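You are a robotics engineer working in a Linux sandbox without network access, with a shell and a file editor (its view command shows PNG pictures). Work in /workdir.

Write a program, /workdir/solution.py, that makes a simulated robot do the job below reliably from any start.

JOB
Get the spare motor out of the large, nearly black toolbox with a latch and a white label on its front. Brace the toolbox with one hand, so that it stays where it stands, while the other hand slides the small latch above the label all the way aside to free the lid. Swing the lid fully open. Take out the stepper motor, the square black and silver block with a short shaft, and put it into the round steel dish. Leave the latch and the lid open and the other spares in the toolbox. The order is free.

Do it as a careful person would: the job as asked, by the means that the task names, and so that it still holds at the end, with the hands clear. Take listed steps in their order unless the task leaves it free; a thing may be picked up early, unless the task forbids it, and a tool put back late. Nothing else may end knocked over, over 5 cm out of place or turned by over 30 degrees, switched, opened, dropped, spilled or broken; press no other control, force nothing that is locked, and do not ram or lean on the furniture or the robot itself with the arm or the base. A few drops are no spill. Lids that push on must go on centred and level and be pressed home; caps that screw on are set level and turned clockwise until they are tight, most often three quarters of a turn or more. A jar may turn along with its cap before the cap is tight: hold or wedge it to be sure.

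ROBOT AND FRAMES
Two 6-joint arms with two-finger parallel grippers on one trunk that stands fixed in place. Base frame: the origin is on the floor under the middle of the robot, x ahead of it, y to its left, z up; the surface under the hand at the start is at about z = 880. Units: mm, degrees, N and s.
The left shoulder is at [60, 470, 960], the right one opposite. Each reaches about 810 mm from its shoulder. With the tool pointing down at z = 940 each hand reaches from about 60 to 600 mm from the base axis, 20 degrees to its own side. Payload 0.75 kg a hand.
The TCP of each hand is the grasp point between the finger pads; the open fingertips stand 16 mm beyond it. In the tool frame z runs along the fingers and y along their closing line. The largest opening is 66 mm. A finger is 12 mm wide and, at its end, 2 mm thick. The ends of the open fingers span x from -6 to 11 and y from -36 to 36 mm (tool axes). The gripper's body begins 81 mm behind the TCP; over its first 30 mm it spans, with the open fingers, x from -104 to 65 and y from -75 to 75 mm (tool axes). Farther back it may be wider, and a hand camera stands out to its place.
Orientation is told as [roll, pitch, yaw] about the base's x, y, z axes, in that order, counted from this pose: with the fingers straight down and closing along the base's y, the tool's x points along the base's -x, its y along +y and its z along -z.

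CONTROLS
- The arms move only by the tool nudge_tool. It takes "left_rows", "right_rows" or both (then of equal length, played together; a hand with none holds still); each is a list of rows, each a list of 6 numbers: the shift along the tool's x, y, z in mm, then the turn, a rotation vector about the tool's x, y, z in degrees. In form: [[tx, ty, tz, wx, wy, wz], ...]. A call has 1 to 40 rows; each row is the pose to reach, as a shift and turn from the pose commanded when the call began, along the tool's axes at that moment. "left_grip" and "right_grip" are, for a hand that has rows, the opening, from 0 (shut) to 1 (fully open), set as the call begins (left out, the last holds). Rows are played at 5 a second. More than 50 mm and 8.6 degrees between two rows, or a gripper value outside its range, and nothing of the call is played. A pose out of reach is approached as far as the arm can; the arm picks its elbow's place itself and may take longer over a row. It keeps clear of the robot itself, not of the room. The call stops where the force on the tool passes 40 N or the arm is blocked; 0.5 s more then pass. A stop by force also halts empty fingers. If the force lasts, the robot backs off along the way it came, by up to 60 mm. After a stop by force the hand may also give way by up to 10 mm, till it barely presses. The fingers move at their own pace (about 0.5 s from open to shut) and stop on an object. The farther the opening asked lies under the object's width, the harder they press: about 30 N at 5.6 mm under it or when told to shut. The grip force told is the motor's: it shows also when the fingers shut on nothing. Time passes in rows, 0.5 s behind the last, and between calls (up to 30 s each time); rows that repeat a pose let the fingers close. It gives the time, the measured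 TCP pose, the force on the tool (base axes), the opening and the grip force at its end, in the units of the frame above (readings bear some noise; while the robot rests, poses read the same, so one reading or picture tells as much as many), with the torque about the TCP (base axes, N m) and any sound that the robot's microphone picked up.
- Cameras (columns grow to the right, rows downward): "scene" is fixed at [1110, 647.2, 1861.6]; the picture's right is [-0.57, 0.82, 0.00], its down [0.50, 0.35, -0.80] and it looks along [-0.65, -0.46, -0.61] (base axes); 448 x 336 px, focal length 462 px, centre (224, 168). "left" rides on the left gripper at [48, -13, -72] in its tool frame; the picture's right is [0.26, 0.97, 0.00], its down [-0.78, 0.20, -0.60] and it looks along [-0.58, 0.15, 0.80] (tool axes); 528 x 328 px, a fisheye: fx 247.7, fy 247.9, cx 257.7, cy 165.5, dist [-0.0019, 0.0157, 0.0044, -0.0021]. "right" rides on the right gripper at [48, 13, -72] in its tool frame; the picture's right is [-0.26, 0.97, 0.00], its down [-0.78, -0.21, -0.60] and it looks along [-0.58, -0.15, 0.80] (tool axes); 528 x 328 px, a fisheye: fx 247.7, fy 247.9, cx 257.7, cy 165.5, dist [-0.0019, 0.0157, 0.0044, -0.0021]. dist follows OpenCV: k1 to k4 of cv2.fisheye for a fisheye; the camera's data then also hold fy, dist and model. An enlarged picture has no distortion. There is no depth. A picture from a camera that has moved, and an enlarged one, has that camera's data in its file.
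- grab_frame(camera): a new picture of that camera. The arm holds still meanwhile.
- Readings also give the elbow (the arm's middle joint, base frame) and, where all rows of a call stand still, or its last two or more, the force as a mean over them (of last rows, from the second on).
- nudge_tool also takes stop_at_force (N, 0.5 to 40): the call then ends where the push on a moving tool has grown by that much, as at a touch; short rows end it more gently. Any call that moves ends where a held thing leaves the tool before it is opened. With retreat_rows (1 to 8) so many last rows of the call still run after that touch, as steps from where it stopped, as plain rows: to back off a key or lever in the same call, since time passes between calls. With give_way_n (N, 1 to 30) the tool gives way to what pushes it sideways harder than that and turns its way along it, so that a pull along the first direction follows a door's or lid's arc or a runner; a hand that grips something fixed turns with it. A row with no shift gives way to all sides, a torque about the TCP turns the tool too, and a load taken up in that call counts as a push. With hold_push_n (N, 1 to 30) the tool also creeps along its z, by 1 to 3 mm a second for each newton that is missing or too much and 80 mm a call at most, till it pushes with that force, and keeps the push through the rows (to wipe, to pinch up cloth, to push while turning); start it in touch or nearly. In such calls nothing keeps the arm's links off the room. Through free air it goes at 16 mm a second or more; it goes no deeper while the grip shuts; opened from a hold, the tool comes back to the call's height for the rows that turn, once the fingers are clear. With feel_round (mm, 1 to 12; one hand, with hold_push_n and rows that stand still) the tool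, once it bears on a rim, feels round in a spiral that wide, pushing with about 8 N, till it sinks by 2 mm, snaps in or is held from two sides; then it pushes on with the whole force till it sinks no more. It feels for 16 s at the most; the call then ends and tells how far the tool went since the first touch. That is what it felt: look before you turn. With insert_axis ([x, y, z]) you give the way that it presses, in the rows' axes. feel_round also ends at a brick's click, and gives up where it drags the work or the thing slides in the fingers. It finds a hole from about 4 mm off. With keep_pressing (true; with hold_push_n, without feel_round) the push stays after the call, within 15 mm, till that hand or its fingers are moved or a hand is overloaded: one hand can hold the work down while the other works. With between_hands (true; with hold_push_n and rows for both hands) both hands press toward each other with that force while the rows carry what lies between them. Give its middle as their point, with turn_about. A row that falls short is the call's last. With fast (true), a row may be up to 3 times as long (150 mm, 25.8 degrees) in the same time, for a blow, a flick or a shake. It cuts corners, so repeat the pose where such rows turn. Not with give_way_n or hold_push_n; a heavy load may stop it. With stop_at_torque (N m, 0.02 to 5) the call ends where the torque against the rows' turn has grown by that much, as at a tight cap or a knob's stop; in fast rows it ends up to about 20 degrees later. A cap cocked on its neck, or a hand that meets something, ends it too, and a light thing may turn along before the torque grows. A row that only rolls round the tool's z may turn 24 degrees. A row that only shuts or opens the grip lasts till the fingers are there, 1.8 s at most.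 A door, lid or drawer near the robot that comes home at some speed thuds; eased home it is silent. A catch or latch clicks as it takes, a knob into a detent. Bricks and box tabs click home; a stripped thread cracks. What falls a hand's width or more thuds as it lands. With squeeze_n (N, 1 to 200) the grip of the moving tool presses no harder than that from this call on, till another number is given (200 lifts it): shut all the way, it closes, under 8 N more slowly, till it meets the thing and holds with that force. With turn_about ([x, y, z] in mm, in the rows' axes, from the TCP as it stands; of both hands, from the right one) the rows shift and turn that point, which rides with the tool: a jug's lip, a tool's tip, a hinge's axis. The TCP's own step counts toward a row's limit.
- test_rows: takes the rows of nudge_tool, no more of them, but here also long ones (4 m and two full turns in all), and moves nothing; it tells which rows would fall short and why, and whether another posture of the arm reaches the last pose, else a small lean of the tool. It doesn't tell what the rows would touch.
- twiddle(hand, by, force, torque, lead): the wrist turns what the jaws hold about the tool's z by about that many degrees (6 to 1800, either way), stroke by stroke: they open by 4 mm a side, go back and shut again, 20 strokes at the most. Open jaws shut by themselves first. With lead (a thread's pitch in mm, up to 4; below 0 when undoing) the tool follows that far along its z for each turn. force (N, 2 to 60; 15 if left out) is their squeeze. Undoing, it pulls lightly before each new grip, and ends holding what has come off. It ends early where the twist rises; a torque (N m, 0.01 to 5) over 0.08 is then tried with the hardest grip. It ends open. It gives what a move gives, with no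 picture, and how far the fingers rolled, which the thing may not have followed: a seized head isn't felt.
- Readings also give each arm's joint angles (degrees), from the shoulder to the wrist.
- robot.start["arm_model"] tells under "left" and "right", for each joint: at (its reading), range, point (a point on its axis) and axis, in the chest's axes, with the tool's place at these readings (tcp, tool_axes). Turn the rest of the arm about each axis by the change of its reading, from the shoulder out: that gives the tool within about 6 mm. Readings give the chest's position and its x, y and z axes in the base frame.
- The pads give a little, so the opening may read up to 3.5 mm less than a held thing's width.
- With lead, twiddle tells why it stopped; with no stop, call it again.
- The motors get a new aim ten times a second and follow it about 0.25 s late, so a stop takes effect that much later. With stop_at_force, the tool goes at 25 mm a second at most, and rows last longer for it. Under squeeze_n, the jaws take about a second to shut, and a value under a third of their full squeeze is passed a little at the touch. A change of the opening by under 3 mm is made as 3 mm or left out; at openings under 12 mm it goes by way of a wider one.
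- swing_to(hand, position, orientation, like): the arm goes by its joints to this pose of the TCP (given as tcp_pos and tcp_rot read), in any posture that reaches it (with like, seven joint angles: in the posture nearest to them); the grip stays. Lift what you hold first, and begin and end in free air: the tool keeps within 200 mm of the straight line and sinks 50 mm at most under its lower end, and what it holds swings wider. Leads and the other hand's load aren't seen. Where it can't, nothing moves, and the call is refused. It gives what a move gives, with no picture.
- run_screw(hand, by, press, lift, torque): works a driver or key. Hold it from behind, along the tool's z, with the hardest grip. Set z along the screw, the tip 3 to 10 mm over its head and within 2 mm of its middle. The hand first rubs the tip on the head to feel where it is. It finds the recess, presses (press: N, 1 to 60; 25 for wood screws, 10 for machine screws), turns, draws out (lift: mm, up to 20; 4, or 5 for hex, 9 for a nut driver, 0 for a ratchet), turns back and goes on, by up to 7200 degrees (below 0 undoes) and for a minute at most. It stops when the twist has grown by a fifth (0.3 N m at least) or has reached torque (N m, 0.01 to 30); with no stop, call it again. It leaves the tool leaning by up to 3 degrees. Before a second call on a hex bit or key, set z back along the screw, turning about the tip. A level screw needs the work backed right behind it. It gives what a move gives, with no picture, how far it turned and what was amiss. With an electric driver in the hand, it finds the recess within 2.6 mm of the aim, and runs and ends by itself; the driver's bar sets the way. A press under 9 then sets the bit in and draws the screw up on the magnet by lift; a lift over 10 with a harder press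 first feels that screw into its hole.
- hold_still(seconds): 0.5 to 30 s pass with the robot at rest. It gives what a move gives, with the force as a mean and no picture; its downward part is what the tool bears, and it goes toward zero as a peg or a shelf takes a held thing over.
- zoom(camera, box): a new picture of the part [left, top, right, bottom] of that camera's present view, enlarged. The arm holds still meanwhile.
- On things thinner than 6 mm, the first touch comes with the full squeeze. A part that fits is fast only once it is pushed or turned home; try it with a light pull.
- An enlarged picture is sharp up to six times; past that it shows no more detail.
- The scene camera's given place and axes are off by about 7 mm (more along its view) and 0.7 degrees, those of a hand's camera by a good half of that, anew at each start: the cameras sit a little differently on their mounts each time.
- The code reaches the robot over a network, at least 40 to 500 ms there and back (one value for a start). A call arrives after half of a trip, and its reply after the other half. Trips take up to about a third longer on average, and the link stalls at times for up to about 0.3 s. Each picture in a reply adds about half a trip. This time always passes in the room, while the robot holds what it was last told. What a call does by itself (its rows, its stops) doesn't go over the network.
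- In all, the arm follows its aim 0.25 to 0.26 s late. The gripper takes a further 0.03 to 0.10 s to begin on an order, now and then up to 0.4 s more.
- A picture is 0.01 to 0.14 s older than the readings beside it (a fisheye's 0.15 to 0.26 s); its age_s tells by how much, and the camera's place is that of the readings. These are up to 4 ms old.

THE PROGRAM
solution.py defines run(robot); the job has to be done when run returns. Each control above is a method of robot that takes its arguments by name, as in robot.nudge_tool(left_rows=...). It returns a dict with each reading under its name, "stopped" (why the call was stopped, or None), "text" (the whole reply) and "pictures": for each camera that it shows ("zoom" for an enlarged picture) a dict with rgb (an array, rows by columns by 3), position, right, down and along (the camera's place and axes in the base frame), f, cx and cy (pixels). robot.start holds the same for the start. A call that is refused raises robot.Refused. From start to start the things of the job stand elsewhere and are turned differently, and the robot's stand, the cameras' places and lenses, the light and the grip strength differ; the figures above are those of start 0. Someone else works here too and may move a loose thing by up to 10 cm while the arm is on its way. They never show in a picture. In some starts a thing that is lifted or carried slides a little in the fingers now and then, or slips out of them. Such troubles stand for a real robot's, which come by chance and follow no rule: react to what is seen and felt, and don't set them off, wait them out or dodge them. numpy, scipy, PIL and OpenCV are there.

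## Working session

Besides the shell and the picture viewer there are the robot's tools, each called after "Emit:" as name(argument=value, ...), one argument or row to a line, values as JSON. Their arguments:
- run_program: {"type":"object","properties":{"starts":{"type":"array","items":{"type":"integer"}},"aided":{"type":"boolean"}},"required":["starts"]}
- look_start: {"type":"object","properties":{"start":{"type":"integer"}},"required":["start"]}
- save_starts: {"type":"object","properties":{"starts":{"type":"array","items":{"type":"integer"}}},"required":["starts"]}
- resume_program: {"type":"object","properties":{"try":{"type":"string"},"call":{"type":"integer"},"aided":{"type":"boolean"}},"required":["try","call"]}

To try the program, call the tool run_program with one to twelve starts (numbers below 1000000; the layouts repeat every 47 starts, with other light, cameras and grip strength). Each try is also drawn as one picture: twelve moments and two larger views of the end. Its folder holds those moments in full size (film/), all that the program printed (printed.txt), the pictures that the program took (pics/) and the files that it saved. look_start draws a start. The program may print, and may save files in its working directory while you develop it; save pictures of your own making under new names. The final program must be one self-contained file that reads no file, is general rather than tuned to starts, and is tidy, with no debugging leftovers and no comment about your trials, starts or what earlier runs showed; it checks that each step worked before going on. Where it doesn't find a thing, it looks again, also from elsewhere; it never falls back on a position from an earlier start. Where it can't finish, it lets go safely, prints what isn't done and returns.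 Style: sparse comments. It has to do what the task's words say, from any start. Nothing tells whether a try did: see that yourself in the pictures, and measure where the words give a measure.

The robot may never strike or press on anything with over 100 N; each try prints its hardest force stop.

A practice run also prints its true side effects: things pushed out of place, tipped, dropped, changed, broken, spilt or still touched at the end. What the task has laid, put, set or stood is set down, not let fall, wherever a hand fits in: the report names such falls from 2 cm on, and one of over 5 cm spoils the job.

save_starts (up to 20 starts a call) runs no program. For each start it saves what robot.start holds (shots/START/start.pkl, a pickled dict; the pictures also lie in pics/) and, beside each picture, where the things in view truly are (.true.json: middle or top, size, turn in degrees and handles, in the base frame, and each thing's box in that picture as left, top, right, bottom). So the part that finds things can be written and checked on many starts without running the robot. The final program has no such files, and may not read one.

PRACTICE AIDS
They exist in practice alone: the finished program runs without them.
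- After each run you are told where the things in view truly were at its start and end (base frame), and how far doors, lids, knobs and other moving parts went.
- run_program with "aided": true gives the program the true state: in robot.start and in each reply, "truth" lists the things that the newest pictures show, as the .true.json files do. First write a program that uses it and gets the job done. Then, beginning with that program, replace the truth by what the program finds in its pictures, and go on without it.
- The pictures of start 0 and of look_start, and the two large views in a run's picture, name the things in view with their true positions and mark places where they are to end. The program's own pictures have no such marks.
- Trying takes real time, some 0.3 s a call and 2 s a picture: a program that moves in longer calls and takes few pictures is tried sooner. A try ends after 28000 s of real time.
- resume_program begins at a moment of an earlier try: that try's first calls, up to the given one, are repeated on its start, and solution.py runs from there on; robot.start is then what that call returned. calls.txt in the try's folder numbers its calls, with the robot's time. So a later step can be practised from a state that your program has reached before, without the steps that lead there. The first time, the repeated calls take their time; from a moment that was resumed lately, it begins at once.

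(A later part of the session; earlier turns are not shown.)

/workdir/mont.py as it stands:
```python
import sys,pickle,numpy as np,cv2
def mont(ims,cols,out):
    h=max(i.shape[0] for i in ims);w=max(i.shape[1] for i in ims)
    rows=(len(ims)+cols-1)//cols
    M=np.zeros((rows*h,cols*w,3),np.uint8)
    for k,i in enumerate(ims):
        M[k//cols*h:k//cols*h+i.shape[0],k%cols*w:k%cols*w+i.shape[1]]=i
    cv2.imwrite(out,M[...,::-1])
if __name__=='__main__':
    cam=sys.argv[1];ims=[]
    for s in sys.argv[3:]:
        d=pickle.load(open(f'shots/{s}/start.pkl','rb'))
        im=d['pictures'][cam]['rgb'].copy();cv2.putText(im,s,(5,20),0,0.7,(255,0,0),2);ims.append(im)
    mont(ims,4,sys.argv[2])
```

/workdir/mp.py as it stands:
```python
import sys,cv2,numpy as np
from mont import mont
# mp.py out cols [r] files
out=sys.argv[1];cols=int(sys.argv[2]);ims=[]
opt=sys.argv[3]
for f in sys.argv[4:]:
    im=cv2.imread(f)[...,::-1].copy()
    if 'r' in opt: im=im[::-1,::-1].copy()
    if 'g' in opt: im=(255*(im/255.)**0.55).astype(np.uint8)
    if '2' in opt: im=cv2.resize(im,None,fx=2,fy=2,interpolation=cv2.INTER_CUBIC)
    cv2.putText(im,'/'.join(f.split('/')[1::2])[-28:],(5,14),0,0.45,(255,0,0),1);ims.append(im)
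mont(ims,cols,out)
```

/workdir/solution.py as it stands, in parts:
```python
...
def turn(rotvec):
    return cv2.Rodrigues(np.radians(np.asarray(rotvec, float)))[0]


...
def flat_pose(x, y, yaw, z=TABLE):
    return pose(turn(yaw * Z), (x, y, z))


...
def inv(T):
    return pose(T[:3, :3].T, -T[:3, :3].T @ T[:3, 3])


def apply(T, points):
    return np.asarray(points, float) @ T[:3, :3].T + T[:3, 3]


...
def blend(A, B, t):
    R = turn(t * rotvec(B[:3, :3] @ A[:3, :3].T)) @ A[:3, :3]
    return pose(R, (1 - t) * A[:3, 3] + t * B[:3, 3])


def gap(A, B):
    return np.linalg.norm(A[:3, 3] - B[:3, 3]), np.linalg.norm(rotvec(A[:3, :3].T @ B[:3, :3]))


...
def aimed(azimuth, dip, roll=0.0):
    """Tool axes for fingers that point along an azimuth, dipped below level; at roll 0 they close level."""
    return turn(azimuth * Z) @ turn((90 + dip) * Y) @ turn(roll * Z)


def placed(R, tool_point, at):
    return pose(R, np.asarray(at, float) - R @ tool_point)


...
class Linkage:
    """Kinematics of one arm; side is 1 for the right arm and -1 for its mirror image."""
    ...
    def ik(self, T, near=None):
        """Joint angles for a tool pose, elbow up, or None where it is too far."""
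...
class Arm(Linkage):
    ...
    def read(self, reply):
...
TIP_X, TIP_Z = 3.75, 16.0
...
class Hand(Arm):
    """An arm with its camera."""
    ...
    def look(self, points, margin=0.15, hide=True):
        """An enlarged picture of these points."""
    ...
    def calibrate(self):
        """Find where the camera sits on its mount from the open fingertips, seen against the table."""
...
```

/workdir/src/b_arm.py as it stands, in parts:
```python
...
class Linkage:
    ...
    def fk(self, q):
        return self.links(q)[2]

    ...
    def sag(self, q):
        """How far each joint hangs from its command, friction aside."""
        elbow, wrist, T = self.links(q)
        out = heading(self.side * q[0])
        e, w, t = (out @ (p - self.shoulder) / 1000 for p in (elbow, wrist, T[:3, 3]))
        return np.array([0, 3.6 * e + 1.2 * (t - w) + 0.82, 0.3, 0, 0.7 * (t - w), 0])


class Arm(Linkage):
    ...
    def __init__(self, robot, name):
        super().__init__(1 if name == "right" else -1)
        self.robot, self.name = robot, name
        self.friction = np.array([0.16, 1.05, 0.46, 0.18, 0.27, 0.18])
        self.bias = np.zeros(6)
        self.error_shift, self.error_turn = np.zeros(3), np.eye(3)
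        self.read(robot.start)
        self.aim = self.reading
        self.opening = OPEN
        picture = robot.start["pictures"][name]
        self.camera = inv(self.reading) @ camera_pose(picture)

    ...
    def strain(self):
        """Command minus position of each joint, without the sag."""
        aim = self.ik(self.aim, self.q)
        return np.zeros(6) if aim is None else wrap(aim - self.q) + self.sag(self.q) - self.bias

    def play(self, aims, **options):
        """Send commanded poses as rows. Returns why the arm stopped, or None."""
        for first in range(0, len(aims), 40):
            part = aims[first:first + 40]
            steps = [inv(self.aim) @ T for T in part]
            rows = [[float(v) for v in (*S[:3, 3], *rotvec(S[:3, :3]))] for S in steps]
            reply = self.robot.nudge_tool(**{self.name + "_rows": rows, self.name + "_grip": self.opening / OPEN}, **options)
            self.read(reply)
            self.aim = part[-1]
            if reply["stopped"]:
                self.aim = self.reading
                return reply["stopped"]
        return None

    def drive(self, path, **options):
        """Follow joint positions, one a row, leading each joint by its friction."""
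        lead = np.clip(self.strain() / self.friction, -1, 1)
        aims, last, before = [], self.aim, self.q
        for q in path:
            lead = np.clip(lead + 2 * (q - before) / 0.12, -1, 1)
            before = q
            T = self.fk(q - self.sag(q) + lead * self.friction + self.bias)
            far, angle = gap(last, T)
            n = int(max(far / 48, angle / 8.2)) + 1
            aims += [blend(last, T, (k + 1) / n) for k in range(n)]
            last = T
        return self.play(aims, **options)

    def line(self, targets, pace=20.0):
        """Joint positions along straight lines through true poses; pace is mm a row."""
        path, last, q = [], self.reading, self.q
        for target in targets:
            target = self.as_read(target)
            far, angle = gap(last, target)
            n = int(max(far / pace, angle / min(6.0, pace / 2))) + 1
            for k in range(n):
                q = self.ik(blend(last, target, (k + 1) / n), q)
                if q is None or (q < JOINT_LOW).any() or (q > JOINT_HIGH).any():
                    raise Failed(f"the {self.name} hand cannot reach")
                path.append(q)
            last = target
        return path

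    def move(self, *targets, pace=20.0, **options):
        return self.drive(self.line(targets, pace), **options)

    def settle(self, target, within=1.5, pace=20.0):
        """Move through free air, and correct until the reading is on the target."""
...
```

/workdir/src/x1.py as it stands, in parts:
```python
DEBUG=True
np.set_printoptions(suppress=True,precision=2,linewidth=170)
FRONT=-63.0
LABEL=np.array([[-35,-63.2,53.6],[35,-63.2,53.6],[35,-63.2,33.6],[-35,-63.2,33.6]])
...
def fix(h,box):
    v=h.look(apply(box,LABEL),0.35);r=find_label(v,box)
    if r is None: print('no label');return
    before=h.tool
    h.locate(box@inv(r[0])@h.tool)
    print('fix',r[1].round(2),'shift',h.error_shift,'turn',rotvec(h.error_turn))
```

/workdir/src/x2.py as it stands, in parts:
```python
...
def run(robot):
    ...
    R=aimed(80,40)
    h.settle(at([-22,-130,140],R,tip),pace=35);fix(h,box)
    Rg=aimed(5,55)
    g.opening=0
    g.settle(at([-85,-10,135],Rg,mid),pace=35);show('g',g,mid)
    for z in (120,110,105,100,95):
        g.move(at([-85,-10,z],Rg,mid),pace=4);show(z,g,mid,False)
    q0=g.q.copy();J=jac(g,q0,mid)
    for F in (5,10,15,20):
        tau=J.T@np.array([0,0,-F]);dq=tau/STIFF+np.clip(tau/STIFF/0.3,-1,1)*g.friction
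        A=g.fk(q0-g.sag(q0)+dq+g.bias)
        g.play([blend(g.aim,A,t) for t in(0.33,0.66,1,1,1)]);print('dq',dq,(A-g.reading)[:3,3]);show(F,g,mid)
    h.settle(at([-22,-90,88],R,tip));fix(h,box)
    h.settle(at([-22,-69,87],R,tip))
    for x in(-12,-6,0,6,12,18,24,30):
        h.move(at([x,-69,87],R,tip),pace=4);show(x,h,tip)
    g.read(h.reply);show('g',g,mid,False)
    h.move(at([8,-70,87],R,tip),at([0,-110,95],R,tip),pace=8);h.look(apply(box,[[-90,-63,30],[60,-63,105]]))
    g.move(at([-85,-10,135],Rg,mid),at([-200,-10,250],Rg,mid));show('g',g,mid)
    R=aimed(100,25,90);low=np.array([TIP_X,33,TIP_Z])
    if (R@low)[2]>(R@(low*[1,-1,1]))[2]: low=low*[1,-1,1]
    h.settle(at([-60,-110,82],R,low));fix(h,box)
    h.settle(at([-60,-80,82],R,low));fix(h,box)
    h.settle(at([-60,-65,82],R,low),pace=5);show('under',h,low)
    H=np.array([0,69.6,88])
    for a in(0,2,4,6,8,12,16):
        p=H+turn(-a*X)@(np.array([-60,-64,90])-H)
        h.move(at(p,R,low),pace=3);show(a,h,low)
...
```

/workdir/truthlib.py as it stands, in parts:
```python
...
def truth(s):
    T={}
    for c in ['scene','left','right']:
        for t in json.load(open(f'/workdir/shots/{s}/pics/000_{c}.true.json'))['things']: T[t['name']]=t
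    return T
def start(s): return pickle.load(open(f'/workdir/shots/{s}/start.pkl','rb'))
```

Emit:
run_program(
  starts=[0],
  aided=true,
)

```text
start 0: the program crashed; ended at 56 s after 50 calls; force stops 1, the hardest at 40 N; side effects: none; picture: runs/009_start0/film.png
truly, at the start (base frame, mm): spares case middle [454.0, -78.0, 924.0], turned -74.0 degrees; spares case latch middle [386.0, -98.0, 965.0], slid to 0.0 (shut 0.0, open 26.0); spares case lid middle [456.0, -77.0, 977.0], turned to -0.0 degrees (shut 0.0, open 96.0); steel parts dish middle [320.0, 214.0, 901.0], turned -56.0 degrees; glass wash jar middle [540.0, 520.0, 925.0], turned -90.0 degrees; frame corner middle [551.0, 289.0, 889.0], turned -90.0 degrees; wire brush middle [540.0, 740.0, 900.0], turned -87.0 degrees
truly, at the end (base frame, mm): spares case middle [464.0, -106.0, 924.0], turned -65.0 degrees; spares case latch middle [400.0, -136.0, 965.0], slid to 0.1 (shut 0.0, open 26.0); spares case lid middle [467.0, -105.0, 977.0], turned to -0.0 degrees (shut 0.0, open 96.0); steel parts dish middle [320.0, 214.0, 901.0], turned -56.0 degrees; frame corner screw middle [520.0, 311.0, 902.0], turned to -0.0 degrees (shut 0.0, open 1440.0); frame corner middle [551.0, 289.0, 889.0], turned -90.0 degrees; blue test cube middle [722.0, -2.0, 890.0], turned -90.0 degrees; orange test cube middle [725.0, 85.0, 890.0], turned -40.0 degrees; white test cube middle [738.0, 40.0, 890.0], turned -65.0 degrees; braided cable middle [784.0, -167.0, 931.0]; power bank middle [782.0, -152.0, 904.0], turned -90.0 degrees
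truly, parts that move: spares case latch slides from 0 (shut) to 26 (open) mm: 0 at the start, 0 to 0.1 on the way, 0.1 at the end; spares case lid turns from 0 (shut) to 96 (open) degrees: -0 at the start, -0 to -0 on the way, -0 at the end; printer door turns from 0 (shut) to 100 (open) degrees: 57.1 at the start, 57.1 to 57.1 on the way, 57.1 at the end; frame corner screw turns from 0 (shut) to 1440 (open) degrees: -0 at the start, -0 to -0 on the way, -0 at the end
ne ([455.0, -79.0, 924.0], -74.0, 0, 0.0, -0.0)
dq [ 0.    6.    2.92 -3.61  2.97  0.01] [ -7.91  16.33 -75.23]
20 [-83.31  -7.33 116.09] F [-4.23 -1.7  -1.5 ] st [ 0.03  1.2   0.1  -0.49  0.32  0.01] stopped in row 3 (left hand): the force on the tool passed its limit at 40 N (the readings are from after the stop); the commanded pose is now the measured one ([453.0, -79.0, 924.0], -73.0, 0, 0.0, -0.0)
fix 1.0 shift [ 1.46 -3.07 -3.06] turn [-0.54  0.73 -0.91]
-12 [-12.29 -68.65  89.78] F [-13.58   9.61  -1.5 ] st [-0.24 -0.91  0.7  -0.19 -0.56 -0.12] None ([453.0, -79.0, 924.0], -73.0, 0, 0.0, -0.0)
-6 [ -9.07 -70.47  91.24] F [-15.07   9.11  -1.8 ] st [-0.62 -0.74  0.69 -0.17 -0.54 -0.14] None ([454.0, -81.0, 924.0], -73.0, 0, 0.0, -0.0)
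0 [ -3.46 -70.52  91.01] F [-14.26   9.4   -1.1 ] st [-0.48 -0.6   0.47 -0.2   0.04 -0.29] None ([455.0, -85.0, 924.0], -72.0, 0, 0.0, -0.0)
6 [  2.75 -70.45  92.68] F [-13.7    9.55  -1.4 ] st [-0.46 -0.4   0.46 -0.21  0.04 -0.4 ] None ([457.0, -89.0, 924.0], -71.0, 0, 0.0, -0.0)
12 [  9.21 -70.32  92.67] F [-14.24   8.76  -1.7 ] st [-0.49 -0.44  0.53 -0.13 -0.21 -0.15] None ([458.0, -93.0, 924.0], -69.0, 0, 0.1, -0.0)
18 [ 15.44 -70.41  92.52] F [-9.58  5.76 -1.9 ] st [-0.49 -0.4   0.4   0.07 -0.13 -0.15] None ([460.0, -98.0, 924.0], -68.0, 0, 0.1, -0.0)
24 [ 21.74 -71.43  91.22] F [-13.93   9.82  -1.3 ] st [-0.5  -0.29 -0.    0.48  0.14 -0.83] None ([462.0, -102.0, 924.0], -67.0, 0, 0.1, -0.0)
30 [ 27.99 -70.88  85.42] F [-2.05 -0.97  1.7 ] st [-0.36  0.94  0.16  0.19  0.15 -0.25] None ([464.0, -106.0, 924.0], -65.0, 0, 0.1, -0.0)
g [-82.51  -8.22 116.09] F [-1.55 -0.7   0.1 ] st [-0.05  1.08  0.28 -0.61  0.2   0.11] None 
g [-200.86  -12.19  257.31] F [ 3.53 -0.39 -7.4 ] st [-0.01 -0.01 -1.01 -0.68  1.02  0.03] None ([464.0, -106.0, 924.0], -65.0, 0, 0.1, -0.0)
Traceback (most recent call last):
  File "solution.py", line 504, in run
    h.settle(at([-60,-110,82],R,low));fix(h,box)
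    ~~~~~~~~^^^^^^^^^^^^^^^^^^^^^^^^^
  File "solution.py", line 237, in settle
    before, path = self.q, self.line([target], pace)
                           ~~~~~~~~~^^^^^^^^^^^^^^^^
  File "solution.py", line 226, in line
    raise Failed(f"the {self.name} hand cannot reach")
<run_path>.Failed: the right hand cannot reach
```

```bash
cd /workdir && head -22 runs/009_start0/printed.txt
```

```text
calib right [-1.78  2.41 -6.67  0.02 -0.01 -0.03] [1. 1.]
calib left [ 2.26  1.96  2.38  0.06 -0.   -0.09] [0.87 1.  ]
fix 1.0 shift [ 0.28 -3.71 -3.93] turn [-0.5   1.03 -0.28]
g [-85.43  -9.16 135.95] F [4.23 1.7  7.8 ] st [ 0.04  1.13  0.41  0.27 -0.16  0.14] None ([454.0, -78.0, 924.0], -74.0, 0, 0.0, -0.0)
120 [-84.55  -9.73 121.05] F [1.31 1.29 6.5 ] st [ 0.11  1.06  0.61  0.34 -0.26 -0.26] None 
110 [-82.97  -9.42 114.81] F [ 7.24  3.85 12.5 ] st [-0.01  1.1   1.06  0.06 -0.32 -0.08] None 
105 [-81.83  -9.03 115.1 ] F [ 8.34  4.79 16.1 ] st [ 0.06  1.45  1.17 -0.29 -0.06  0.02] None 
100 [-81.32  -8.74 115.18] F [ 4.62  3.05 14.3 ] st [ 0.11  2.01  0.96 -0.34  0.5   0.05] None 
95 [-81.35  -8.59 115.24] F [ 3.82  2.44 14.9 ] st [-0.01  2.44  1.03 -0.41  0.71 -0.  ] None 
dq [ 0.    2.29  1.08 -1.04  0.95  0.  ] [ -1.88   3.97 -19.6 ]
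5 [-81.75  -8.74 115.23] F [-2.38 -3.58  7.8 ] st [-0.06  2.36  1.   -0.79  0.94  0.03] None ([455.0, -79.0, 924.0], -74.0, 0, 0.0, -0.0)
dq [ 0.    3.53  1.69 -1.9   1.62  0.01] [ -3.2    8.16 -37.96]
10 [-81.84  -8.71 115.01] F [16.94  7.21 26.4 ] st [-0.25  3.62  1.62 -0.9   1.66 -0.23] None ([455.0, -79.0, 924.0], -74.0, 0, 0.0, -0.0)
dq [ 0.    4.76  2.31 -2.75  2.3   0.01] [ -4.78  12.75 -55.91]
15 [-82.07  -8.78 114.68] F [ 4.88 -0.05 26.8 ] st [-0.39  4.81  2.35 -1.18  2.16 -0.26] None ([455.0, -79.0, 924.0], -74.0, 0, 0.0, -0.0)
dq [ 0.    6.    2.92 -3.61  2.97  0.01] [ -7.91  16.33 -75.23]
20 [-83.31  -7.33 116.09] F [-4.23 -1.7  -1.5 ] st [ 0.03  1.2   0.1  -0.49  0.32  0.01] stopped in row 3 (left hand): the force on the tool passed its limit at 40 N (the readings are from after the stop); the commanded pose is now the measured one ([453.0, -79.0, 924.0], -73.0, 0, 0.0, -0.0)
fix 1.0 shift [ 1.46 -3.07 -3.06] turn [-0.54  0.73 -0.91]
-12 [-12.29 -68.65  89.78] F [-13.58   9.61  -1.5 ] st [-0.24 -0.91  0.7  -0.19 -0.56 -0.12] None ([453.0, -79.0, 924.0], -73.0, 0, 0.0, -0.0)
-6 [ -9.07 -70.47  91.24] F [-15.07   9.11  -1.8 ] st [-0.62 -0.74  0.69 -0.17 -0.54 -0.14] None ([454.0, -81.0, 924.0], -73.0, 0, 0.0, -0.0)
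0 [ -3.46 -70.52  91.01] F [-14.26   9.4   -1.1 ] st [-0.48 -0.6   0.47 -0.2   0.04 -0.29] None ([455.0, -85.0, 924.0], -72.0, 0, 0.0, -0.0)
6 [  2.75 -70.45  92.68] F [-13.7    9.55  -1.4 ] st [-0.46 -0.4   0.46 -0.21  0.04 -0.4 ] None ([457.0, -89.0, 924.0], -71.0, 0, 0.0, -0.0)
```

View /workdir/runs/009_start0/film.png

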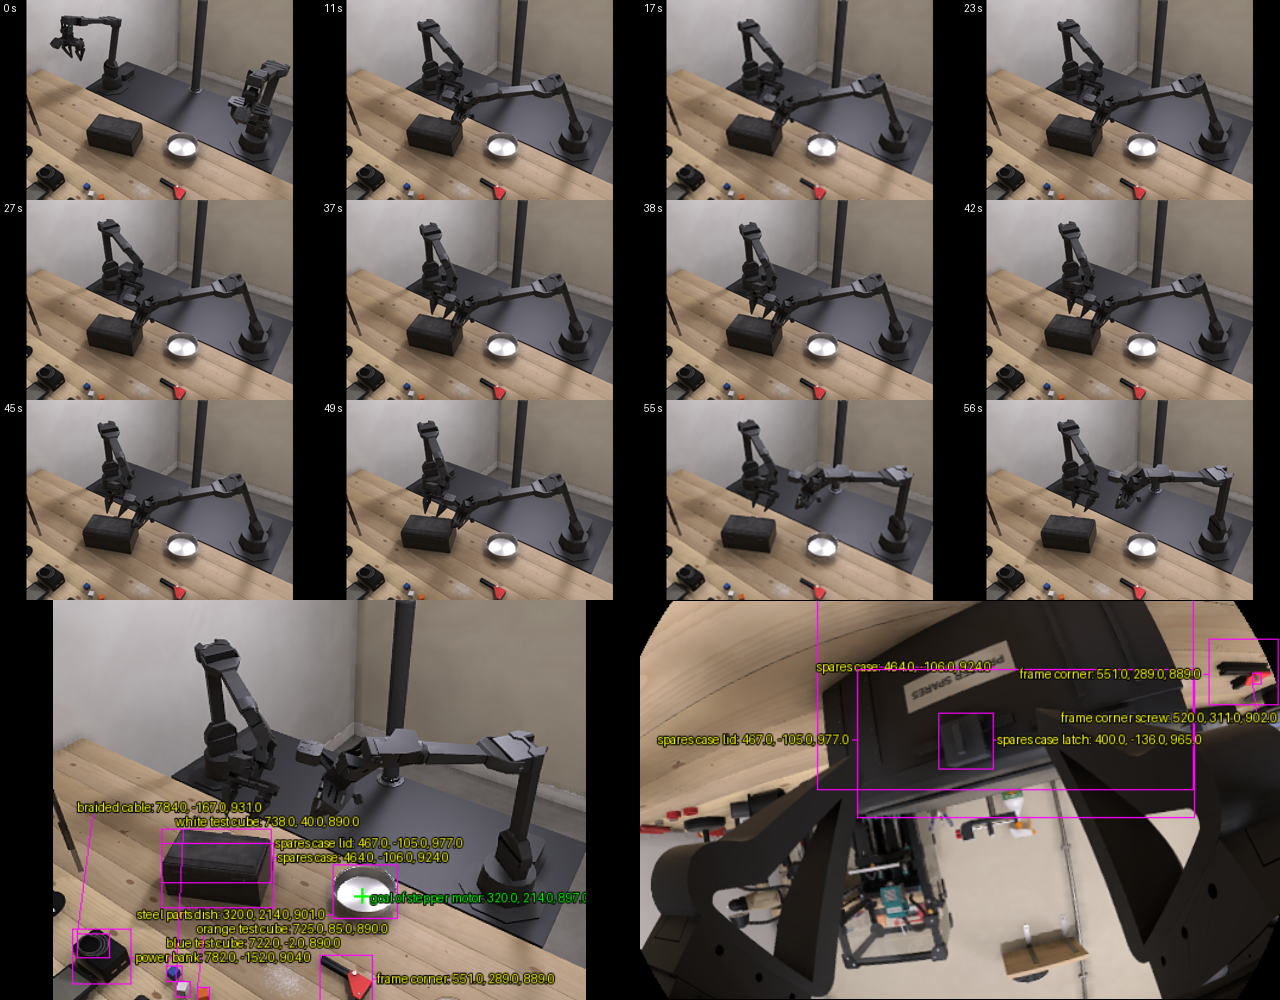

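```bash
cd /workdir && python3 - <<'E'
s=open('src/x2.py').read()
s=s.replace("for F in (5,10,15,20):","for F in (6,12):")
s=s.replace("R=aimed(100,25,90);","R=aimed(100,25,-90);")
open('src/x2.py','w').write(s)
E
cat src/[a-d]_*.py src/x1.py src/x2.py > solution.py; python3 - <<'E'
exec(open('/workdir/solution.py').read())
box=flat_pose(454,-78,-74);k=Linkage(1)
for r in(90,-90):
  for dip in(25,35):
    print(r,dip,k.ik(box@placed(aimed(100,dip,r),np.array([3.75,33*np.sign(-r),16]),[-60,-110,82])),(aimed(100,dip,r)@Y).round(2))
E
```

```text
90 25 [  71.89    8.39  114.94  -89.43   40.6  -157.2 ] [-0.07  0.42  0.91]
90 35 [ 69.25   8.35 108.43 -66.57  37.71 179.64] [-0.1   0.56  0.82]
-90 25 [ 72.73   9.27 113.7  -88.56  41.31  22.26] [ 0.07 -0.42 -0.91]
-90 35 [ 70.08   9.23 107.21 -66.18  38.53  -0.39] [ 0.1  -0.56 -0.82]
```

Emit:
run_program(
  starts=[0],
  aided=true,
)

```text
start 0: the program ran to its end; ended at 113 s after 101 calls; force stops 0; side effects: none; picture: runs/010_start0/film.png
truly, at the start (base frame, mm): spares case middle [454.0, -78.0, 924.0], turned -74.0 degrees; spares case latch middle [386.0, -98.0, 965.0], slid to 0.0 (shut 0.0, open 26.0); spares case lid middle [456.0, -77.0, 977.0], turned to -0.0 degrees (shut 0.0, open 96.0); steel parts dish middle [320.0, 214.0, 901.0], turned -56.0 degrees; glass wash jar middle [540.0, 520.0, 925.0], turned -90.0 degrees; frame corner middle [551.0, 289.0, 889.0], turned -90.0 degrees; wire brush middle [540.0, 740.0, 900.0], turned -87.0 degrees
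truly, at the end (base frame, mm): spares case middle [465.0, -73.0, 924.0], turned -74.0 degrees; spares case latch middle [401.0, -108.0, 965.0], slid to 16.0 (shut 0.0, open 26.0); spares case lid middle [467.0, -72.0, 977.0], turned to 0.1 degrees (shut 0.0, open 96.0); steel parts dish middle [320.0, 214.0, 901.0], turned -56.0 degrees; blue test cube middle [722.0, -2.0, 890.0], turned -90.0 degrees; frame corner middle [551.0, 289.0, 889.0], turned -90.0 degrees; white test cube middle [738.0, 40.0, 890.0], turned -65.0 degrees; orange test cube middle [725.0, 85.0, 890.0], turned -40.0 degrees; braided cable middle [784.0, -167.0, 931.0]; power bank middle [782.0, -152.0, 904.0], turned -90.0 degrees
truly, parts that move: spares case latch slides from 0 (shut) to 26 (open) mm: 0 at the start, 0 to 16 on the way, 16 at the end; spares case lid turns from 0 (shut) to 96 (open) degrees: -0 at the start, -0 to 0.4 on the way, 0.1 at the end; side camera turns from -40 (shut) to 40 (open) degrees: -0 at the start, -0 to -0 on the way, -0 at the end
 0.6  -0.41] None ([465.0, -73.0, 924.0], -74.0, 0, 16.0, 0.1)
65 [-60.69  21.52 193.16] F [ 11.57 -12.26  -5.2 ] st [-0.11  1.12 -0.46  0.25  0.62 -0.32] None ([465.0, -73.0, 924.0], -74.0, 0, 16.0, 0.1)
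75 [-61.27  39.86 200.27] F [ 12.38 -14.16  -5.9 ] st [-0.21  1.05 -0.24 -0.01  0.37  0.  ] None ([465.0, -73.0, 924.0], -74.0, 0, 16.0, 0.1)
85 [-60.89  58.44 204.46] F [ 11.17 -15.48  -5.9 ] st [-0.27  1.27 -0.46  0.07  0.27 -0.22] None ([465.0, -73.0, 924.0], -74.0, 0, 16.0, 0.1)
92 [-60.46  72.33 205.27] F [ 13.5  -16.04  -5.7 ] st [-0.24  1.29 -0.36 -0.17  0.1   0.13] None ([465.0, -73.0, 924.0], -74.0, 0, 16.0, 0.1)
98 [-60.59  84.41 204.56] F [ 13.6 -16.8  -6.6] st [-0.22  1.27 -0.26 -0.3   0.08  0.17] None ([465.0, -73.0, 924.0], -74.0, 0, 16.0, 0.1)
back [-61.99 -41.26 229.58] F [-12.38  12.7    3.8 ] st [-0.18 -1.14  0.41  0.32  0.12 -0.45] None ([465.0, -73.0, 924.0], -74.0, 0, 16.0, 0.1)
{'name': 'spares case', 'centre': [465.0, -73.0, 924.0], 'size': [230.0, 134.0, 88.0], 'yaw': -74.0, 'tilt': 0, 'foot_top_z': [880.0, 968.0]}
{'name': 'spares case latch', 'centre': [401.0, -108.0, 965.0], 'handles': [[396.0, -110.0, 965.0]], 'moves': 'slides', 'axis': [0.28, -0.96, 0.0], 'now': 16.0, 'shut_open': [0.0, 26.0]}
{'name': 'spares case lid', 'centre': [467.0, -72.0, 977.0], 'handles': [[382.0, -35.0, 974.0]], 'moves': 'turns', 'axis': [-0.28, 0.96, 0.0], 'pivot': [531.0, -53.0, 968.0], 'now': 0.1, 'shut_open': [0.0, 96.0]}
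{'name': 'steel parts dish', 'centre': [320.0, 214.0, 901.0], 'size': [150.0, 146.0, 42.0], 'yaw': -56.0, 'tilt': 0, 'foot_top_z': [880.0, 922.0]}
{'name': 'blue test cube', 'centre': [722.0, -2.0, 890.0], 'size': [20.0, 20.0, 20.0], 'yaw': -90.0, 'tilt': 0, 'foot_top_z': [880.0, 900.0]}
{'name': 'frame corner', 'centre': [551.0, 289.0, 889.0], 'size': [120.0, 78.0, 19.0], 'yaw': -90.0, 'tilt': 0, 'foot_top_z': [880.0, 899.0]}
{'name': 'white test cube', 'centre': [738.0, 40.0, 890.0], 'size': [20.0, 20.0, 20.0], 'yaw': -65.0, 'tilt': 0, 'foot_top_z': [880.0, 900.0]}
{'name': 'orange test cube', 'centre': [725.0, 85.0, 890.0], 'size': [20.0, 20.0, 20.0], 'yaw': -40.0, 'tilt': 0, 'foot_top_z': [880.0, 900.0]}
{'name': 'braided cable', 'centre': [784.0, -167.0, 931.0], 'corners': [[807.0, -184.0, 930.0], [798.0, -136.0, 930.0], [760.0, -152.0, 930.0], [776.0, -198.0, 930.0]], 'top_z': 934.0}
{'name': 'power bank', 'centre': [782.0, -152.0, 904.0], 'size': [104.0, 66.0, 48.0], 'yaw': -90.0, 'tilt': 0, 'foot_top_z': [880.0, 928.0]}
```

```bash
cd /workdir && sed -n 10,38p runs/010_start0/printed.txt | sed 's/, 924.0//; s/  */ /g'
```

```text
dq [ 0. 2.53 1.2 -1.2 1.08 0.01] [ -1.42 5.56 -22.27]
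6 [-82.73 -8.28 114.97] F [ 1. -1.22 12.3 ] st [-0.23 2.58 1.24 -0.34 1. -0.13] None ([455.0, -80.0], -74.0, 0, 0.0, -0.0)
dq [ 0. 4.02 1.93 -2.23 1.88 0.01] [ -3.22 10.54 -44.15]
12 [-82.92 -8.2 114.78] F [16.71 6.03 29.6 ] st [-0.21 4.09 1.88 -1.4 1.88 0.33] None ([455.0, -80.0], -74.0, 0, 0.0, -0.0)
fix 1.0 shift [ 0.14 -3.22 -3.15] turn [-0.52 0.7 -0.51]
-12 [-12.65 -68.87 87.52] F [-12.28 9.76 -1.3 ] st [-0.25 -1.15 0.72 -0.26 -0.51 0.29] None ([455.0, -79.0], -74.0, 0, 0.0, -0.0)
-6 [-12.18 -70.8 87.66] F [-17.53 11.06 -2.9 ] st [-0.77 -1.17 0.53 0.37 0.12 -0.14] None ([455.0, -79.0], -74.0, 0, 0.0, -0.0)
0 [-11.63 -72.75 88.05] F [-22.93 12.92 -4.6 ] st [-1.29 -1.26 0.69 0.72 0.42 -0.59] None ([454.0, -79.0], -74.0, 0, 0.1, -0.0)
6 [ -4.22 -73.72 88.4 ] F [-20.96 12.88 -3. ] st [-1.31 -1.05 0.66 0.26 0.59 0.07] None ([454.0, -79.0], -74.0, 0, 7.7, -0.0)
12 [ -0.72 -74.22 88.65] F [-22.64 11.38 -3.9 ] st [-1.42 -1.02 0.64 -0.07 0.51 0.47] None ([454.0, -79.0], -74.0, 0, 11.0, -0.0)
18 [ 3.35 -76.27 89.58] F [-20.94 7.88 -4. ] st [-1.85 -0.88 0.63 -0.21 0.75 0.38] None ([454.0, -79.0], -74.0, 0, 15.4, -0.0)
24 [ 14.66 -73.14 94.74] F [-14.24 2.94 1.2 ] st [-1.13 -0.2 0.5 -0.09 0.33 0.09] None ([455.0, -78.0], -73.0, 0, 15.7, -0.0)
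30 [ 14.85 -75.52 89.92] F [-12.69 -2.19 7.2 ] st [-1.9 1.23 0.44 0.55 0.7 -0.67] None ([456.0, -78.0], -73.0, 0, 15.9, -0.0)
g [-83.85 -8.01 114.72] F [ 6.69 1.2 23.3 ] st [-0.32 4.06 2.13 -0.64 1.38 -0.38] None 
g [-200.32 -12.47 252.89] F [ 1.41 -0.51 -6.7 ] st [-0.44 -0.52 -0.75 0.28 0.54 -0.02] None ([457.0, -76.0], -72.0, 0, 16.0, -0.0)
no label
no label
under [-60.55 -65.23 82.07] F [ 10.28 -11.69 0.6 ] st [-0.16 1.08 -0.45 -0.26 -0.18 -0.18] None ([457.0, -76.0], -72.0, 0, 16.0, -0.0)
0 [-60.85 -64.54 86.65] F [ 0.03 -0.63 -11. ] st [-0.19 -1.33 -0.66 0.63 0.26 -1.15] None ([458.0, -76.0], -72.0, 0, 16.0, 0.4)
2 [-60.34 -64.66 87.16] F [ -1.28 2.45 -12.7 ] st [-0.18 -1.67 -0.77 0.53 0.41 -1.2 ] None ([458.0, -76.0], -72.0, 0, 16.0, 0.4)
4 [-59.85 -64.15 89.99] F [ -3.14 2.46 -12.9 ] st [-0.25 -1.97 -0.52 -0.12 0.01 -0.5 ] None ([459.0, -76.0, 925.0], -72.0, 1, 16.0, 0.4)
6 [-59.65 -63.94 94.8 ] F [ -3.02 0.35 -12.6 ] st [-0.19 -1.87 -0.42 -0.82 -0.38 0.34] None ([460.0, -75.0, 927.0], -72.0, 3, 16.0, 0.4)
8 [-60.28 -63.19 98.88] F [ -2.11 1.33 -12.1 ] st [-0.15 -1.92 -0.47 -0.65 -0.18 0. ] None ([465.0, -73.0], -74.0, 0, 16.0, 0.1)
12 [-59.48 -59.06 118.38] F [-1.5 0.22 -8.7 ] st [-0.09 -1.24 -0.14 0.17 -0.07 -0.27] None ([465.0, -73.0], -74.0, 0, 16.0, 0.1)
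16 [-60.21 -58.07 127.68] F [-1.66 0.37 -8.5 ] st [-0.17 -1.01 -0.42 0.31 -0.25 -0.15] None ([465.0, -73.0], -74.0, 0, 16.0, 0.1)
18 [-60.88 -44.25 124.66] F [ 8.36 -9.68 0.1 ] st [-0.26 0.95 -0.46 0.55 -0.36 -0.85] None ([465.0, -73.0], -74.0, 0, 16.0, 0.1)
25 [-61.17 -33.95 136.68] F [ 10.07 -10.59 -1.4 ] st [-0.28 0.9 -0.35 0.65 -0.36 -0.68] None ([465.0, -73.0], -74.0, 0, 16.0, 0.1)
35 [-59.45 -23.55 153.28] F [ 9.66 -11.3 -2.1 ] st [-0.11 0.98 -0.53 0.64 -0.08 -0.6 ] None ([465.0, -73.0], -74.0, 0, 16.0, 0.1)
45 [-58.83 -11.38 168.48] F [ 9.89 -10.85 -3. ] st [-0.1 1.17 -0.83 0.76 0.37 -0.84] None ([465.0, -73.0], -74.0, 0, 16.0, 0.1)
```

```bash
cd /workdir && python3 - <<'E'
s=open('src/b_arm.py').read()
old=s[s.index("    def drive(self"):s.index("    def line(self")]
new='''    def drive(self, path, load=0.0, **options):
        """Follow joint positions, one a row, leading each joint by its friction and by a load."""
        aims, last, before = [], self.aim, self.q
        for q in path:
            self.lead = np.clip(self.lead + 2 * (q - before) / 0.12, -1, 1)
            before = q
            T = self.fk(q - self.sag(q) + self.lead * self.friction + self.bias + load)
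            far, angle = gap(last, T)
            n = int(max(far / 48, angle / 8.2)) + 1
            aims += [blend(last, T, (k + 1) / n) for k in range(n)]
            last = T
        return self.play(aims, **options)

    def load(self):
        """How far each joint is held back by what the hand touches."""
        return self.strain() - self.lead * self.friction

'''
s=s.replace(old,new)
s=s.replace("        self.bias = np.zeros(6)\n","        self.bias, self.lead = np.zeros(6), np.zeros(6)\n")
s=s.replace("            self.aim = part[-1]\n","            self.aim = part[-1]\n            if DEBUG: LOG.append((self.name, self.q, self.ik(self.aim, self.q), self.lead.copy(), self.force, reply[self.name + '_ft_torque'], reply['stopped']))\n")
open('src/b_arm.py','w').write(s)
s=open('src/x1.py').read()
s=s.replace("DEBUG=True","DEBUG=True\nLOG=[]")
open('src/x1.py','w').write(s)
E
cat > src/x2.py <<'E'
STIFF=np.array([3.0,3.4,4.5,0.35,1.1,0.15])
def jac(h,q,pt):
    p=apply(h.fk(q),pt)
    return np.stack([(apply(h.fk(q+d),pt)-p)/np.radians(0.01)/1000 for d in 0.01*np.eye(6)],1)
def felt(h,pt):
    A=jac(h,h.q,pt).T/STIFF[:,None]
    w=1/np.array([.15,.3,.2,.3,.3,.4])
    return np.linalg.solve(A.T@(w[:,None]**2*A)+np.eye(3)/400,A.T@(w**2*h.load()))
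def run(robot):
    try: go(robot)
    finally:
        import pickle;pickle.dump(LOG,open('log.pkl','wb'))
def go(robot):
    T={t['name']:t for t in robot.start['truth']}
    c=T['spares case'];box=flat_pose(*c['centre'][:2],c['yaw'])
    h=Hand(robot,'right');h.calibrate();g=Hand(robot,'left');g.calibrate()
    tip=np.array([TIP_X,33,TIP_Z]);mid=np.array([TIP_X,0,TIP_Z])
    def at(p,R,tip): return box@placed(R,tip,p)
    def tr():
        t={t['name']:t for t in robot.grab_frame(camera='scene')['truth']}
        return t['spares case']['centre'],t['spares case']['yaw'],t['spares case']['tilt'],t.get('spares case latch',{}).get('now'),t['spares case lid']['now']
    def show(s,h,tip,t=True): print(s,apply(inv(box)@h.tool,tip).round(1),'F',(box[:3,:3].T@h.force).round(),'felt',(box[:3,:3].T@felt(h,tip)).round(1),h.reply['stopped'] or '',*(tr() if t else ''))
    R=aimed(80,40)
    h.settle(at([-22,-130,140],R,tip),pace=35);fix(h,box)
    Rg=aimed(5,55)
    g.opening=0
    g.settle(at([-85,-10,135],Rg,mid),pace=35);show('g',g,mid)
    for z in (120,110):
        g.move(at([-85,-10,z],Rg,mid),pace=4);show(z,g,mid,False)
    q0=g.q.copy();J=jac(g,q0,mid)
    for F in (4,8,12,16):
        g.drive([q0]*3,J.T@np.array([0,0,-F])/STIFF);show(F,g,mid,False)
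    h.settle(at([-22,-90,88],R,tip));fix(h,box)
    h.settle(at([-22,-69,87],R,tip))
    for k in range(24):
        x=apply(inv(box)@h.tool,tip)[0]
        h.drive(h.line([at([x+3,-68,87],R,tip)],4),h.load() if k else 0);show(k,h,tip,k%3==0)
        if x>12 and (box[:3,:3].T@felt(h,tip))[0]>14: break
    g.read(h.reply);show('g',g,mid,True)
    h.move(at([8,-70,87],R,tip),at([0,-110,95],R,tip),pace=8);h.look(apply(box,[[-90,-63,30],[60,-63,105]]))
    g.drive([g.q]*3);g.move(at([-85,-10,135],Rg,mid),at([-200,-10,250],Rg,mid));show('g',g,mid)
    c,y=tr()[:2];box=flat_pose(*c[:2],y)
    R=aimed(100,20,-90);low=np.array([TIP_X,33,TIP_Z])
    aim=np.array([-35,0,70])
    h.settle(at(LABEL.mean(0),R,aim));fix(h,box)
    h.settle(at([-60,-80,82],R,low))
    h.settle(at([-60,-65,82],R,low),pace=5);show('under',h,low)
    H=np.array([0,69.6,88])
    for a in(0,2,4,6,8,12,16):
        p=H+turn(-a*X)@(np.array([-60,-64,90])-H)
        h.move(at(p,R,low),pace=3);show(a,h,low)
    for a,d in((18,-50),(25,-45),(35,-45),(45,-45),(55,-45),(65,-45),(75,-45),(85,-45),(92,-45),(98,-45)):
        p=H+turn(-a*X)@(np.array([-60,d,88])-H)
        h.move(at(p,R,low),pace=6);show(a,h,low)
    h.move(at([-60,-40,230],R,low));show('back',h,low)
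    R=aimed(100,70,0)
    h.settle(at([0,-50,230],R,mid));h.look(apply(box,[[-115,-63,88],[115,67,88],[-115,67,0],[115,-63,0]]),0.05);robot.grab_frame(camera='right')
    h.settle(at([0,-20,150],R,mid));h.look(apply(box,[[-115,-63,88],[115,67,88],[-115,67,0],[115,-63,0]]),0.05)
    import json;json.dump(robot.grab_frame(camera='right')['truth'],open('truth.json','w'))
E
cat src/[a-d]_*.py src/x1.py src/x2.py > solution.py
```

```text
(no output)
```

Emit:
run_program(
  starts=[0],
  aided=true,
)

```text
start 0: the program ran to its end; ended at 117 s after 112 calls; force stops 0; side effects: none; picture: runs/011_start0/film.png
truly, at the start (base frame, mm): spares case middle [454.0, -78.0, 924.0], turned -74.0 degrees; spares case latch middle [386.0, -98.0, 965.0], slid to 0.0 (shut 0.0, open 26.0); spares case lid middle [456.0, -77.0, 977.0], turned to -0.0 degrees (shut 0.0, open 96.0); steel parts dish middle [320.0, 214.0, 901.0], turned -56.0 degrees; glass wash jar middle [540.0, 520.0, 925.0], turned -90.0 degrees; frame corner middle [551.0, 289.0, 889.0], turned -90.0 degrees; wire brush middle [540.0, 740.0, 900.0], turned -87.0 degrees
truly, at the end (base frame, mm): spares case middle [480.0, -73.0, 924.0], turned -74.0 degrees; spares case latch middle [419.0, -117.0, 965.0], slid to 26.0 (shut 0.0, open 26.0); spares case lid middle [543.0, -55.0, 1036.0], turned to 78.6 degrees (shut 0.0, open 96.0); stepper motor middle [437.0, 2.0, 912.0], turned -68.0 degrees; steel parts dish middle [320.0, 214.0, 901.0], turned -56.0 degrees; small blower housing middle [451.0, -48.0, 888.0], turned -82.0 degrees; belt idler middle [509.0, -41.0, 887.0], turned -74.0 degrees; belt idler middle [503.0, -9.0, 887.0], turned -74.0 degrees;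 belt idler middle [493.0, 25.0, 887.0], turned -74.0 degrees; blue test cube middle [722.0, -2.0, 890.0], turned -90.0 degrees; frame corner middle [551.0, 289.0, 889.0], turned -90.0 degrees; white test cube middle [738.0, 40.0, 890.0], turned -65.0 degrees; orange test cube middle [725.0, 85.0, 890.0], turned -40.0 degrees; braided cable middle [784.0, -167.0, 931.0]; power bank middle [782.0, -152.0, 904.0], turned -90.0 degrees
truly, parts that move: spares case latch slides from 0 (shut) to 26 (open) mm: 0 at the start, 0 to 26 on the way, 26 at the end; spares case lid turns from 0 (shut) to 96 (open) degrees: -0 at the start, -0 to 82.9 on the way, 78.6 at the end; printer door turns from 0 (shut) to 100 (open) degrees: 57.1 at the start, 57.1 to 57.1 on the way, 57.1 at the end; side camera turns from -40 (shut) to 40 (open) degrees: -0 at the start, -0 to -0 on the way, -0 at the end
1  4.4 -5.9] 
21 [ 29.3 -68.2  85.9] F [-22.   9.  -1.] felt [ 5.6  5.4 -4.6]  [460.0, -83.0, 924.0] -68.0 0 26.0 -0.0
22 [ 29.7 -68.1  85.7] F [-25.  12.  -0.] felt [ 6.7  5.8 -4.4] 
23 [ 29.6 -68.3  85.7] F [-27.  15.  -2.] felt [ 9.3  3.5 -3.8] 
g [-83.5 -14.6 114.5] F [10. -2. 23.] felt [ -1.9   0.8 -14.2]  [460.0, -83.0, 924.0] -67.0 0 26.0 -0.0
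g [-199.1  -11.8  252.2] F [ 5.  2. -4.] felt [-0.3 -0.   0.3]  [460.0, -83.0, 924.0] -68.0 0 26.0 -0.0
fix 1.0 shift [ 4.76 -4.08 -1.12] turn [-0.25 -0.47 -1.44]
under [-59.1 -65.1  82.9] F [  7. -10.   1.] felt [-0.6  0.9 -0.5]  [460.0, -83.0, 924.0] -68.0 0 26.0 -0.0
0 [-59.1 -63.6  87.5] F [ -2.  -1. -10.] felt [ 0.7 -2.7  2. ]  [460.0, -83.0, 924.0] -68.0 0 26.0 0.3
2 [-59.9 -63.2  92.7] F [ -1.   1. -10.] felt [ 0.8 -2.1  1.1]  [460.0, -83.0, 924.0] -68.0 0 26.0 2.7
4 [-60.9 -62.9  96.8] F [ -1.  -1. -11.] felt [ 0.7 -1.6  1.2]  [460.0, -83.0, 924.0] -68.0 0 26.0 3.9
6 [-61.6 -62.4 101.9] F [ -2.   1. -10.] felt [ 2.2 -3.8  1.6]  [460.0, -83.0, 924.0] -68.0 0 26.0 5.8
8 [-61.4 -61.9 106.2] F [ -3.  -1. -10.] felt [ 2.9 -5.2  1.9]  [460.0, -83.0, 924.0] -68.0 0 26.0 7.7
12 [-61.2 -60.9 115.9] F [ -3.   1. -11.] felt [ 1.3 -1.8  0.7]  [461.0, -82.0, 924.0] -68.0 0 26.0 11.4
16 [-60.9 -58.8 125.3] F [-3.  1. -9.] felt [ 0.7 -0.7  0.4]  [461.0, -82.0, 924.0] -68.0 0 26.0 15.3
18 [-63.6 -45.1 125.6] F [  7. -14.   0.] felt [ 0.2  2.6 -1. ]  [470.0, -79.0, 924.0] -70.0 0 26.0 15.7
25 [-64.6 -36.4 135.4] F [  7. -14.  -1.] felt [ 1.9  1.4 -1.1]  [473.0, -78.0, 924.0] -72.0 0 26.0 19.9
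35 [-64.7 -25.9 154.3] F [-3. -3. -7.] felt [ 3.4 -2.  -0.9]  [474.0, -77.0, 924.0] -72.0 0 26.0 29.0
45 [-64.8 -13.5 168.7] F [  7. -14.  -1.] felt [ 5.2 -5.5 -1.1]  [476.0, -76.0, 924.0] -73.0 0 26.0 36.3
55 [-64.5   1.8 184. ] F [  6. -15.  -2.] felt [ 2.1 -0.3 -1.5]  [477.0, -75.0, 924.0] -73.0 0 26.0 45.1
65 [-63.9  19.8 196. ] F [  8. -14.  -2.] felt [-1.   5.3 -1.4]  [479.0, -73.0, 924.0] -74.0 0 26.0 53.0
75 [-62.3  38.  206.8] F [  7. -15.  -0.] felt [ 1.4 -0.3 -3.5]  [480.0, -73.0, 924.0] -74.0 0 26.0 61.7
85 [-62.6  57.8 214.6] F [  8. -14.   0.] felt [-0.5  4.1 -4.1]  [480.0, -73.0, 924.0] -74.0 0 26.0 70.7
92 [-61.3  73.2 218.4] F [  8. -15.   1.] felt [ 0.2  1.3 -5.5]  [480.0, -73.0, 924.0] -74.0 0 26.0 77.5
98 [-60.1  85.6 220.6] F [  9. -15.   2.] felt [-0.3  1.4 -5.4]  [480.0, -73.0, 924.0] -74.0 0 26.0 82.9
back [-61.9 -38.8 229.8] F [-10.  13.   2.] felt [ 3.  -5.  -0.8]  [480.0, -73.0, 924.0] -74.0 0 26.0 78.6
```

```bash
cd /workdir && sed -n 3,34p runs/011_start0/printed.txt | sed 's/, 924.0//; s/  */ /g'; python3 -c "
import json
for t in json.load(open('runs/011_start0/truth.json')): print(t)" | head -9; ls runs/011_start0/pics/*.png | tail -5; python3 mp.py v/a.png 3 rg $(ls runs/011_start0/pics/*.png | tail -4 | head -3)
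```

```text
fix 1.0 shift [ 0.32 -3.15 -3.66] turn [-0.6 0.99 -0.4 ]
g [-86.2 -10.2 134.4] F [3. 1. 5.] felt [ 1.2 0.4 -0.3] [454.0, -78.0] -74.0 0 0.0 -0.0
120 [-86.3 -9.1 121.2] F [2. 2. 6.] felt [ 2.2 0.5 -1.2] 
110 [-85.3 -9.1 115. ] F [ 8. 6. 12.] felt [ 2.8 0.6 -2.7] 
4 [-85.4 -9.1 115. ] F [-6. -4. 4.] felt [-0.3 -0.2 -3.7] 
8 [-85.5 -9.1 114.9] F [ 3. 0. 11.] felt [ 0.1 -0.1 -7.6] 
12 [-86.6 -8.9 114.7] F [ 1. -2. 14.] felt [ 2. 0.4 -12.1] 
16 [-86.5 -8.7 114.5] F [13. 4. 30.] felt [ 1.6 0.2 -15.8] 
fix 1.0 shift [ 0.62 -4.83 -2.88] turn [-0.49 0.69 -0.59]
0 [-19. -67.8 87. ] F [-13. 9. -2.] felt [-0.5 0.6 -0.2] [454.0, -77.0] -74.0 0 0.0 -0.0
1 [-16.2 -67.5 87.4] F [-13. 10. -2.] felt [-0.9 1.5 -0.4] 
2 [-13.8 -68.8 86.3] F [-14. 9. -3.] felt [ 0.7 -0.9 0.8] 
3 [-12.1 -68.7 86.2] F [-8. 9. -6.] felt [ 1.8 -1.7 0.7] [454.0, -77.0] -74.0 0 0.0 -0.0
4 [-12. -69.7 86.3] F [-14. 10. -6.] felt [ 2.6 0.4 -0. ] 
5 [-12. -69.5 86.4] F [-18. 8. -2.] felt [ 3.5 1.9 -0. ] 
6 [-11.8 -69.3 86.6] F [-17. 9. -4.] felt [ 4.6 2.8 -0.1] [454.0, -77.0] -74.0 0 0.0 -0.0
7 [-11.6 -69.3 86.8] F [-17. 9. -5.] felt [ 5.9 3.4 -0.3] 
8 [-10.3 -68.6 87.5] F [-17. 9. -7.] felt [ 6.5 4.2 -1.4] 
9 [-10.1 -68.6 87.6] F [-26. 13. -5.] felt [ 8.4 3.3 -1.5] [455.0, -78.0] -73.0 0 0.2 -0.0
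10 [ -8.9 -69.1 87.8] F [-18. 7. -9.] felt [ 8.9 4.5 -2.5] 
11 [ -7.2 -68.5 87.9] F [-27. 10. -4.] felt [ 9. 6. -3.7] 
12 [ -5.8 -67.5 87.9] F [-28. 10. -3.] felt [10. 4.9 -2.6] [457.0, -79.0] -71.0 0 0.3 -0.0
13 [ -2.2 -67.1 88.5] F [-25. 12. -5.] felt [10.1 4. -3.7] 
14 [ -0.3 -68. 88.5] F [-31. 16. -3.] felt [10.4 4. -2.8] 
15 [ 2.8 -67.5 88.4] F [-27. 15. -3.] felt [10.9 3. -4.1] [460.0, -83.0] -68.0 0 0.4 -0.0
16 [ 10.5 -67.2 88.7] F [-19. 7. 0.] felt [ 7.9 4.4 -4.8] 
17 [ 16.5 -66.3 88.8] F [-21. 10. 3.] felt [ 5.5 5.9 -5.7] 
18 [ 20.1 -67.3 87.8] F [-21. 10. 1.] felt [ 5.1 6.4 -7. ] [460.0, -83.0] -68.0 0 17.0 -0.0
19 [ 23.7 -68.7 86.2] F [-20. 10. 1.] felt [ 5.5 5.2 -6.8] 
20 [ 26.3 -68.6 86.1] F [-19. 10. -1.] felt [ 6.1 4.4 -5.9] 
21 [ 29.3 -68.2 85.9] F [-22. 9. -1.] felt [ 5.6 5.4 -4.6] [460.0, -83.0] -68.0 0 26.0 -0.0
22 [ 29.7 -68.1 85.7] F [-25. 12. -0.] felt [ 6.7 5.8 -4.4] 
{'name': 'spares case', 'centre': [480.0, -73.0, 924.0], 'size': [230.0, 134.0, 88.0], 'yaw': -74.0, 'tilt': 0, 'foot_top_z': [880.0, 968.0]}
{'name': 'spares case latch', 'centre': [419.0, -117.0, 965.0], 'handles': [[414.0, -118.0, 965.0]], 'moves': 'slides', 'axis': [0.27, -0.96, 0.0], 'now': 26.0, 'shut_open': [0.0, 26.0]}
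{'name': 'spares case lid', 'centre': [543.0, -55.0, 1036.0], 'handles': [[510.0, -2.0, 1104.0]], 'moves': 'turns', 'axis': [-0.27, 0.96, 0.0], 'pivot': [547.0, -54.0, 968.0], 'now': 78.6, 'shut_open': [0.0, 96.0]}
{'name': 'stepper motor', 'centre': [437.0, 2.0, 912.0], 'size': [35.0, 35.0, 58.0], 'yaw': -68.0, 'tilt': 0, 'foot_top_z': [883.0, 941.0]}
{'name': 'steel parts dish', 'centre': [320.0, 214.0, 901.0], 'size': [150.0, 146.0, 42.0], 'yaw': -56.0, 'tilt': 0, 'foot_top_z': [880.0, 922.0]}
{'name': 'small blower housing', 'centre': [451.0, -48.0, 888.0], 'size': [31.0, 31.0, 10.0], 'yaw': -82.0, 'tilt': 0, 'foot_top_z': [883.0, 893.0]}
{'name': 'belt idler', 'centre': [509.0, -41.0, 887.0], 'size': [18.0, 18.0, 8.0], 'yaw': -74.0, 'tilt': 0, 'foot_top_z': [883.0, 891.0]}
{'name': 'belt idler', 'centre': [503.0, -9.0, 887.0], 'size': [18.0, 18.0, 8.0], 'yaw': -74.0, 'tilt': 0, 'foot_top_z': [883.0, 891.0]}
{'name': 'belt idler', 'centre': [493.0, 25.0, 887.0], 'size': [18.0, 18.0, 8.0], 'yaw': -74.0, 'tilt': 0, 'foot_top_z': [883.0, 891.0]}
runs/011_start0/pics/111_scene.png
runs/011_start0/pics/114_zoom.png
runs/011_start0/pics/116_right.png
runs/011_start0/pics/119_zoom.png
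runs/011_start0/pics/120_right.png
```

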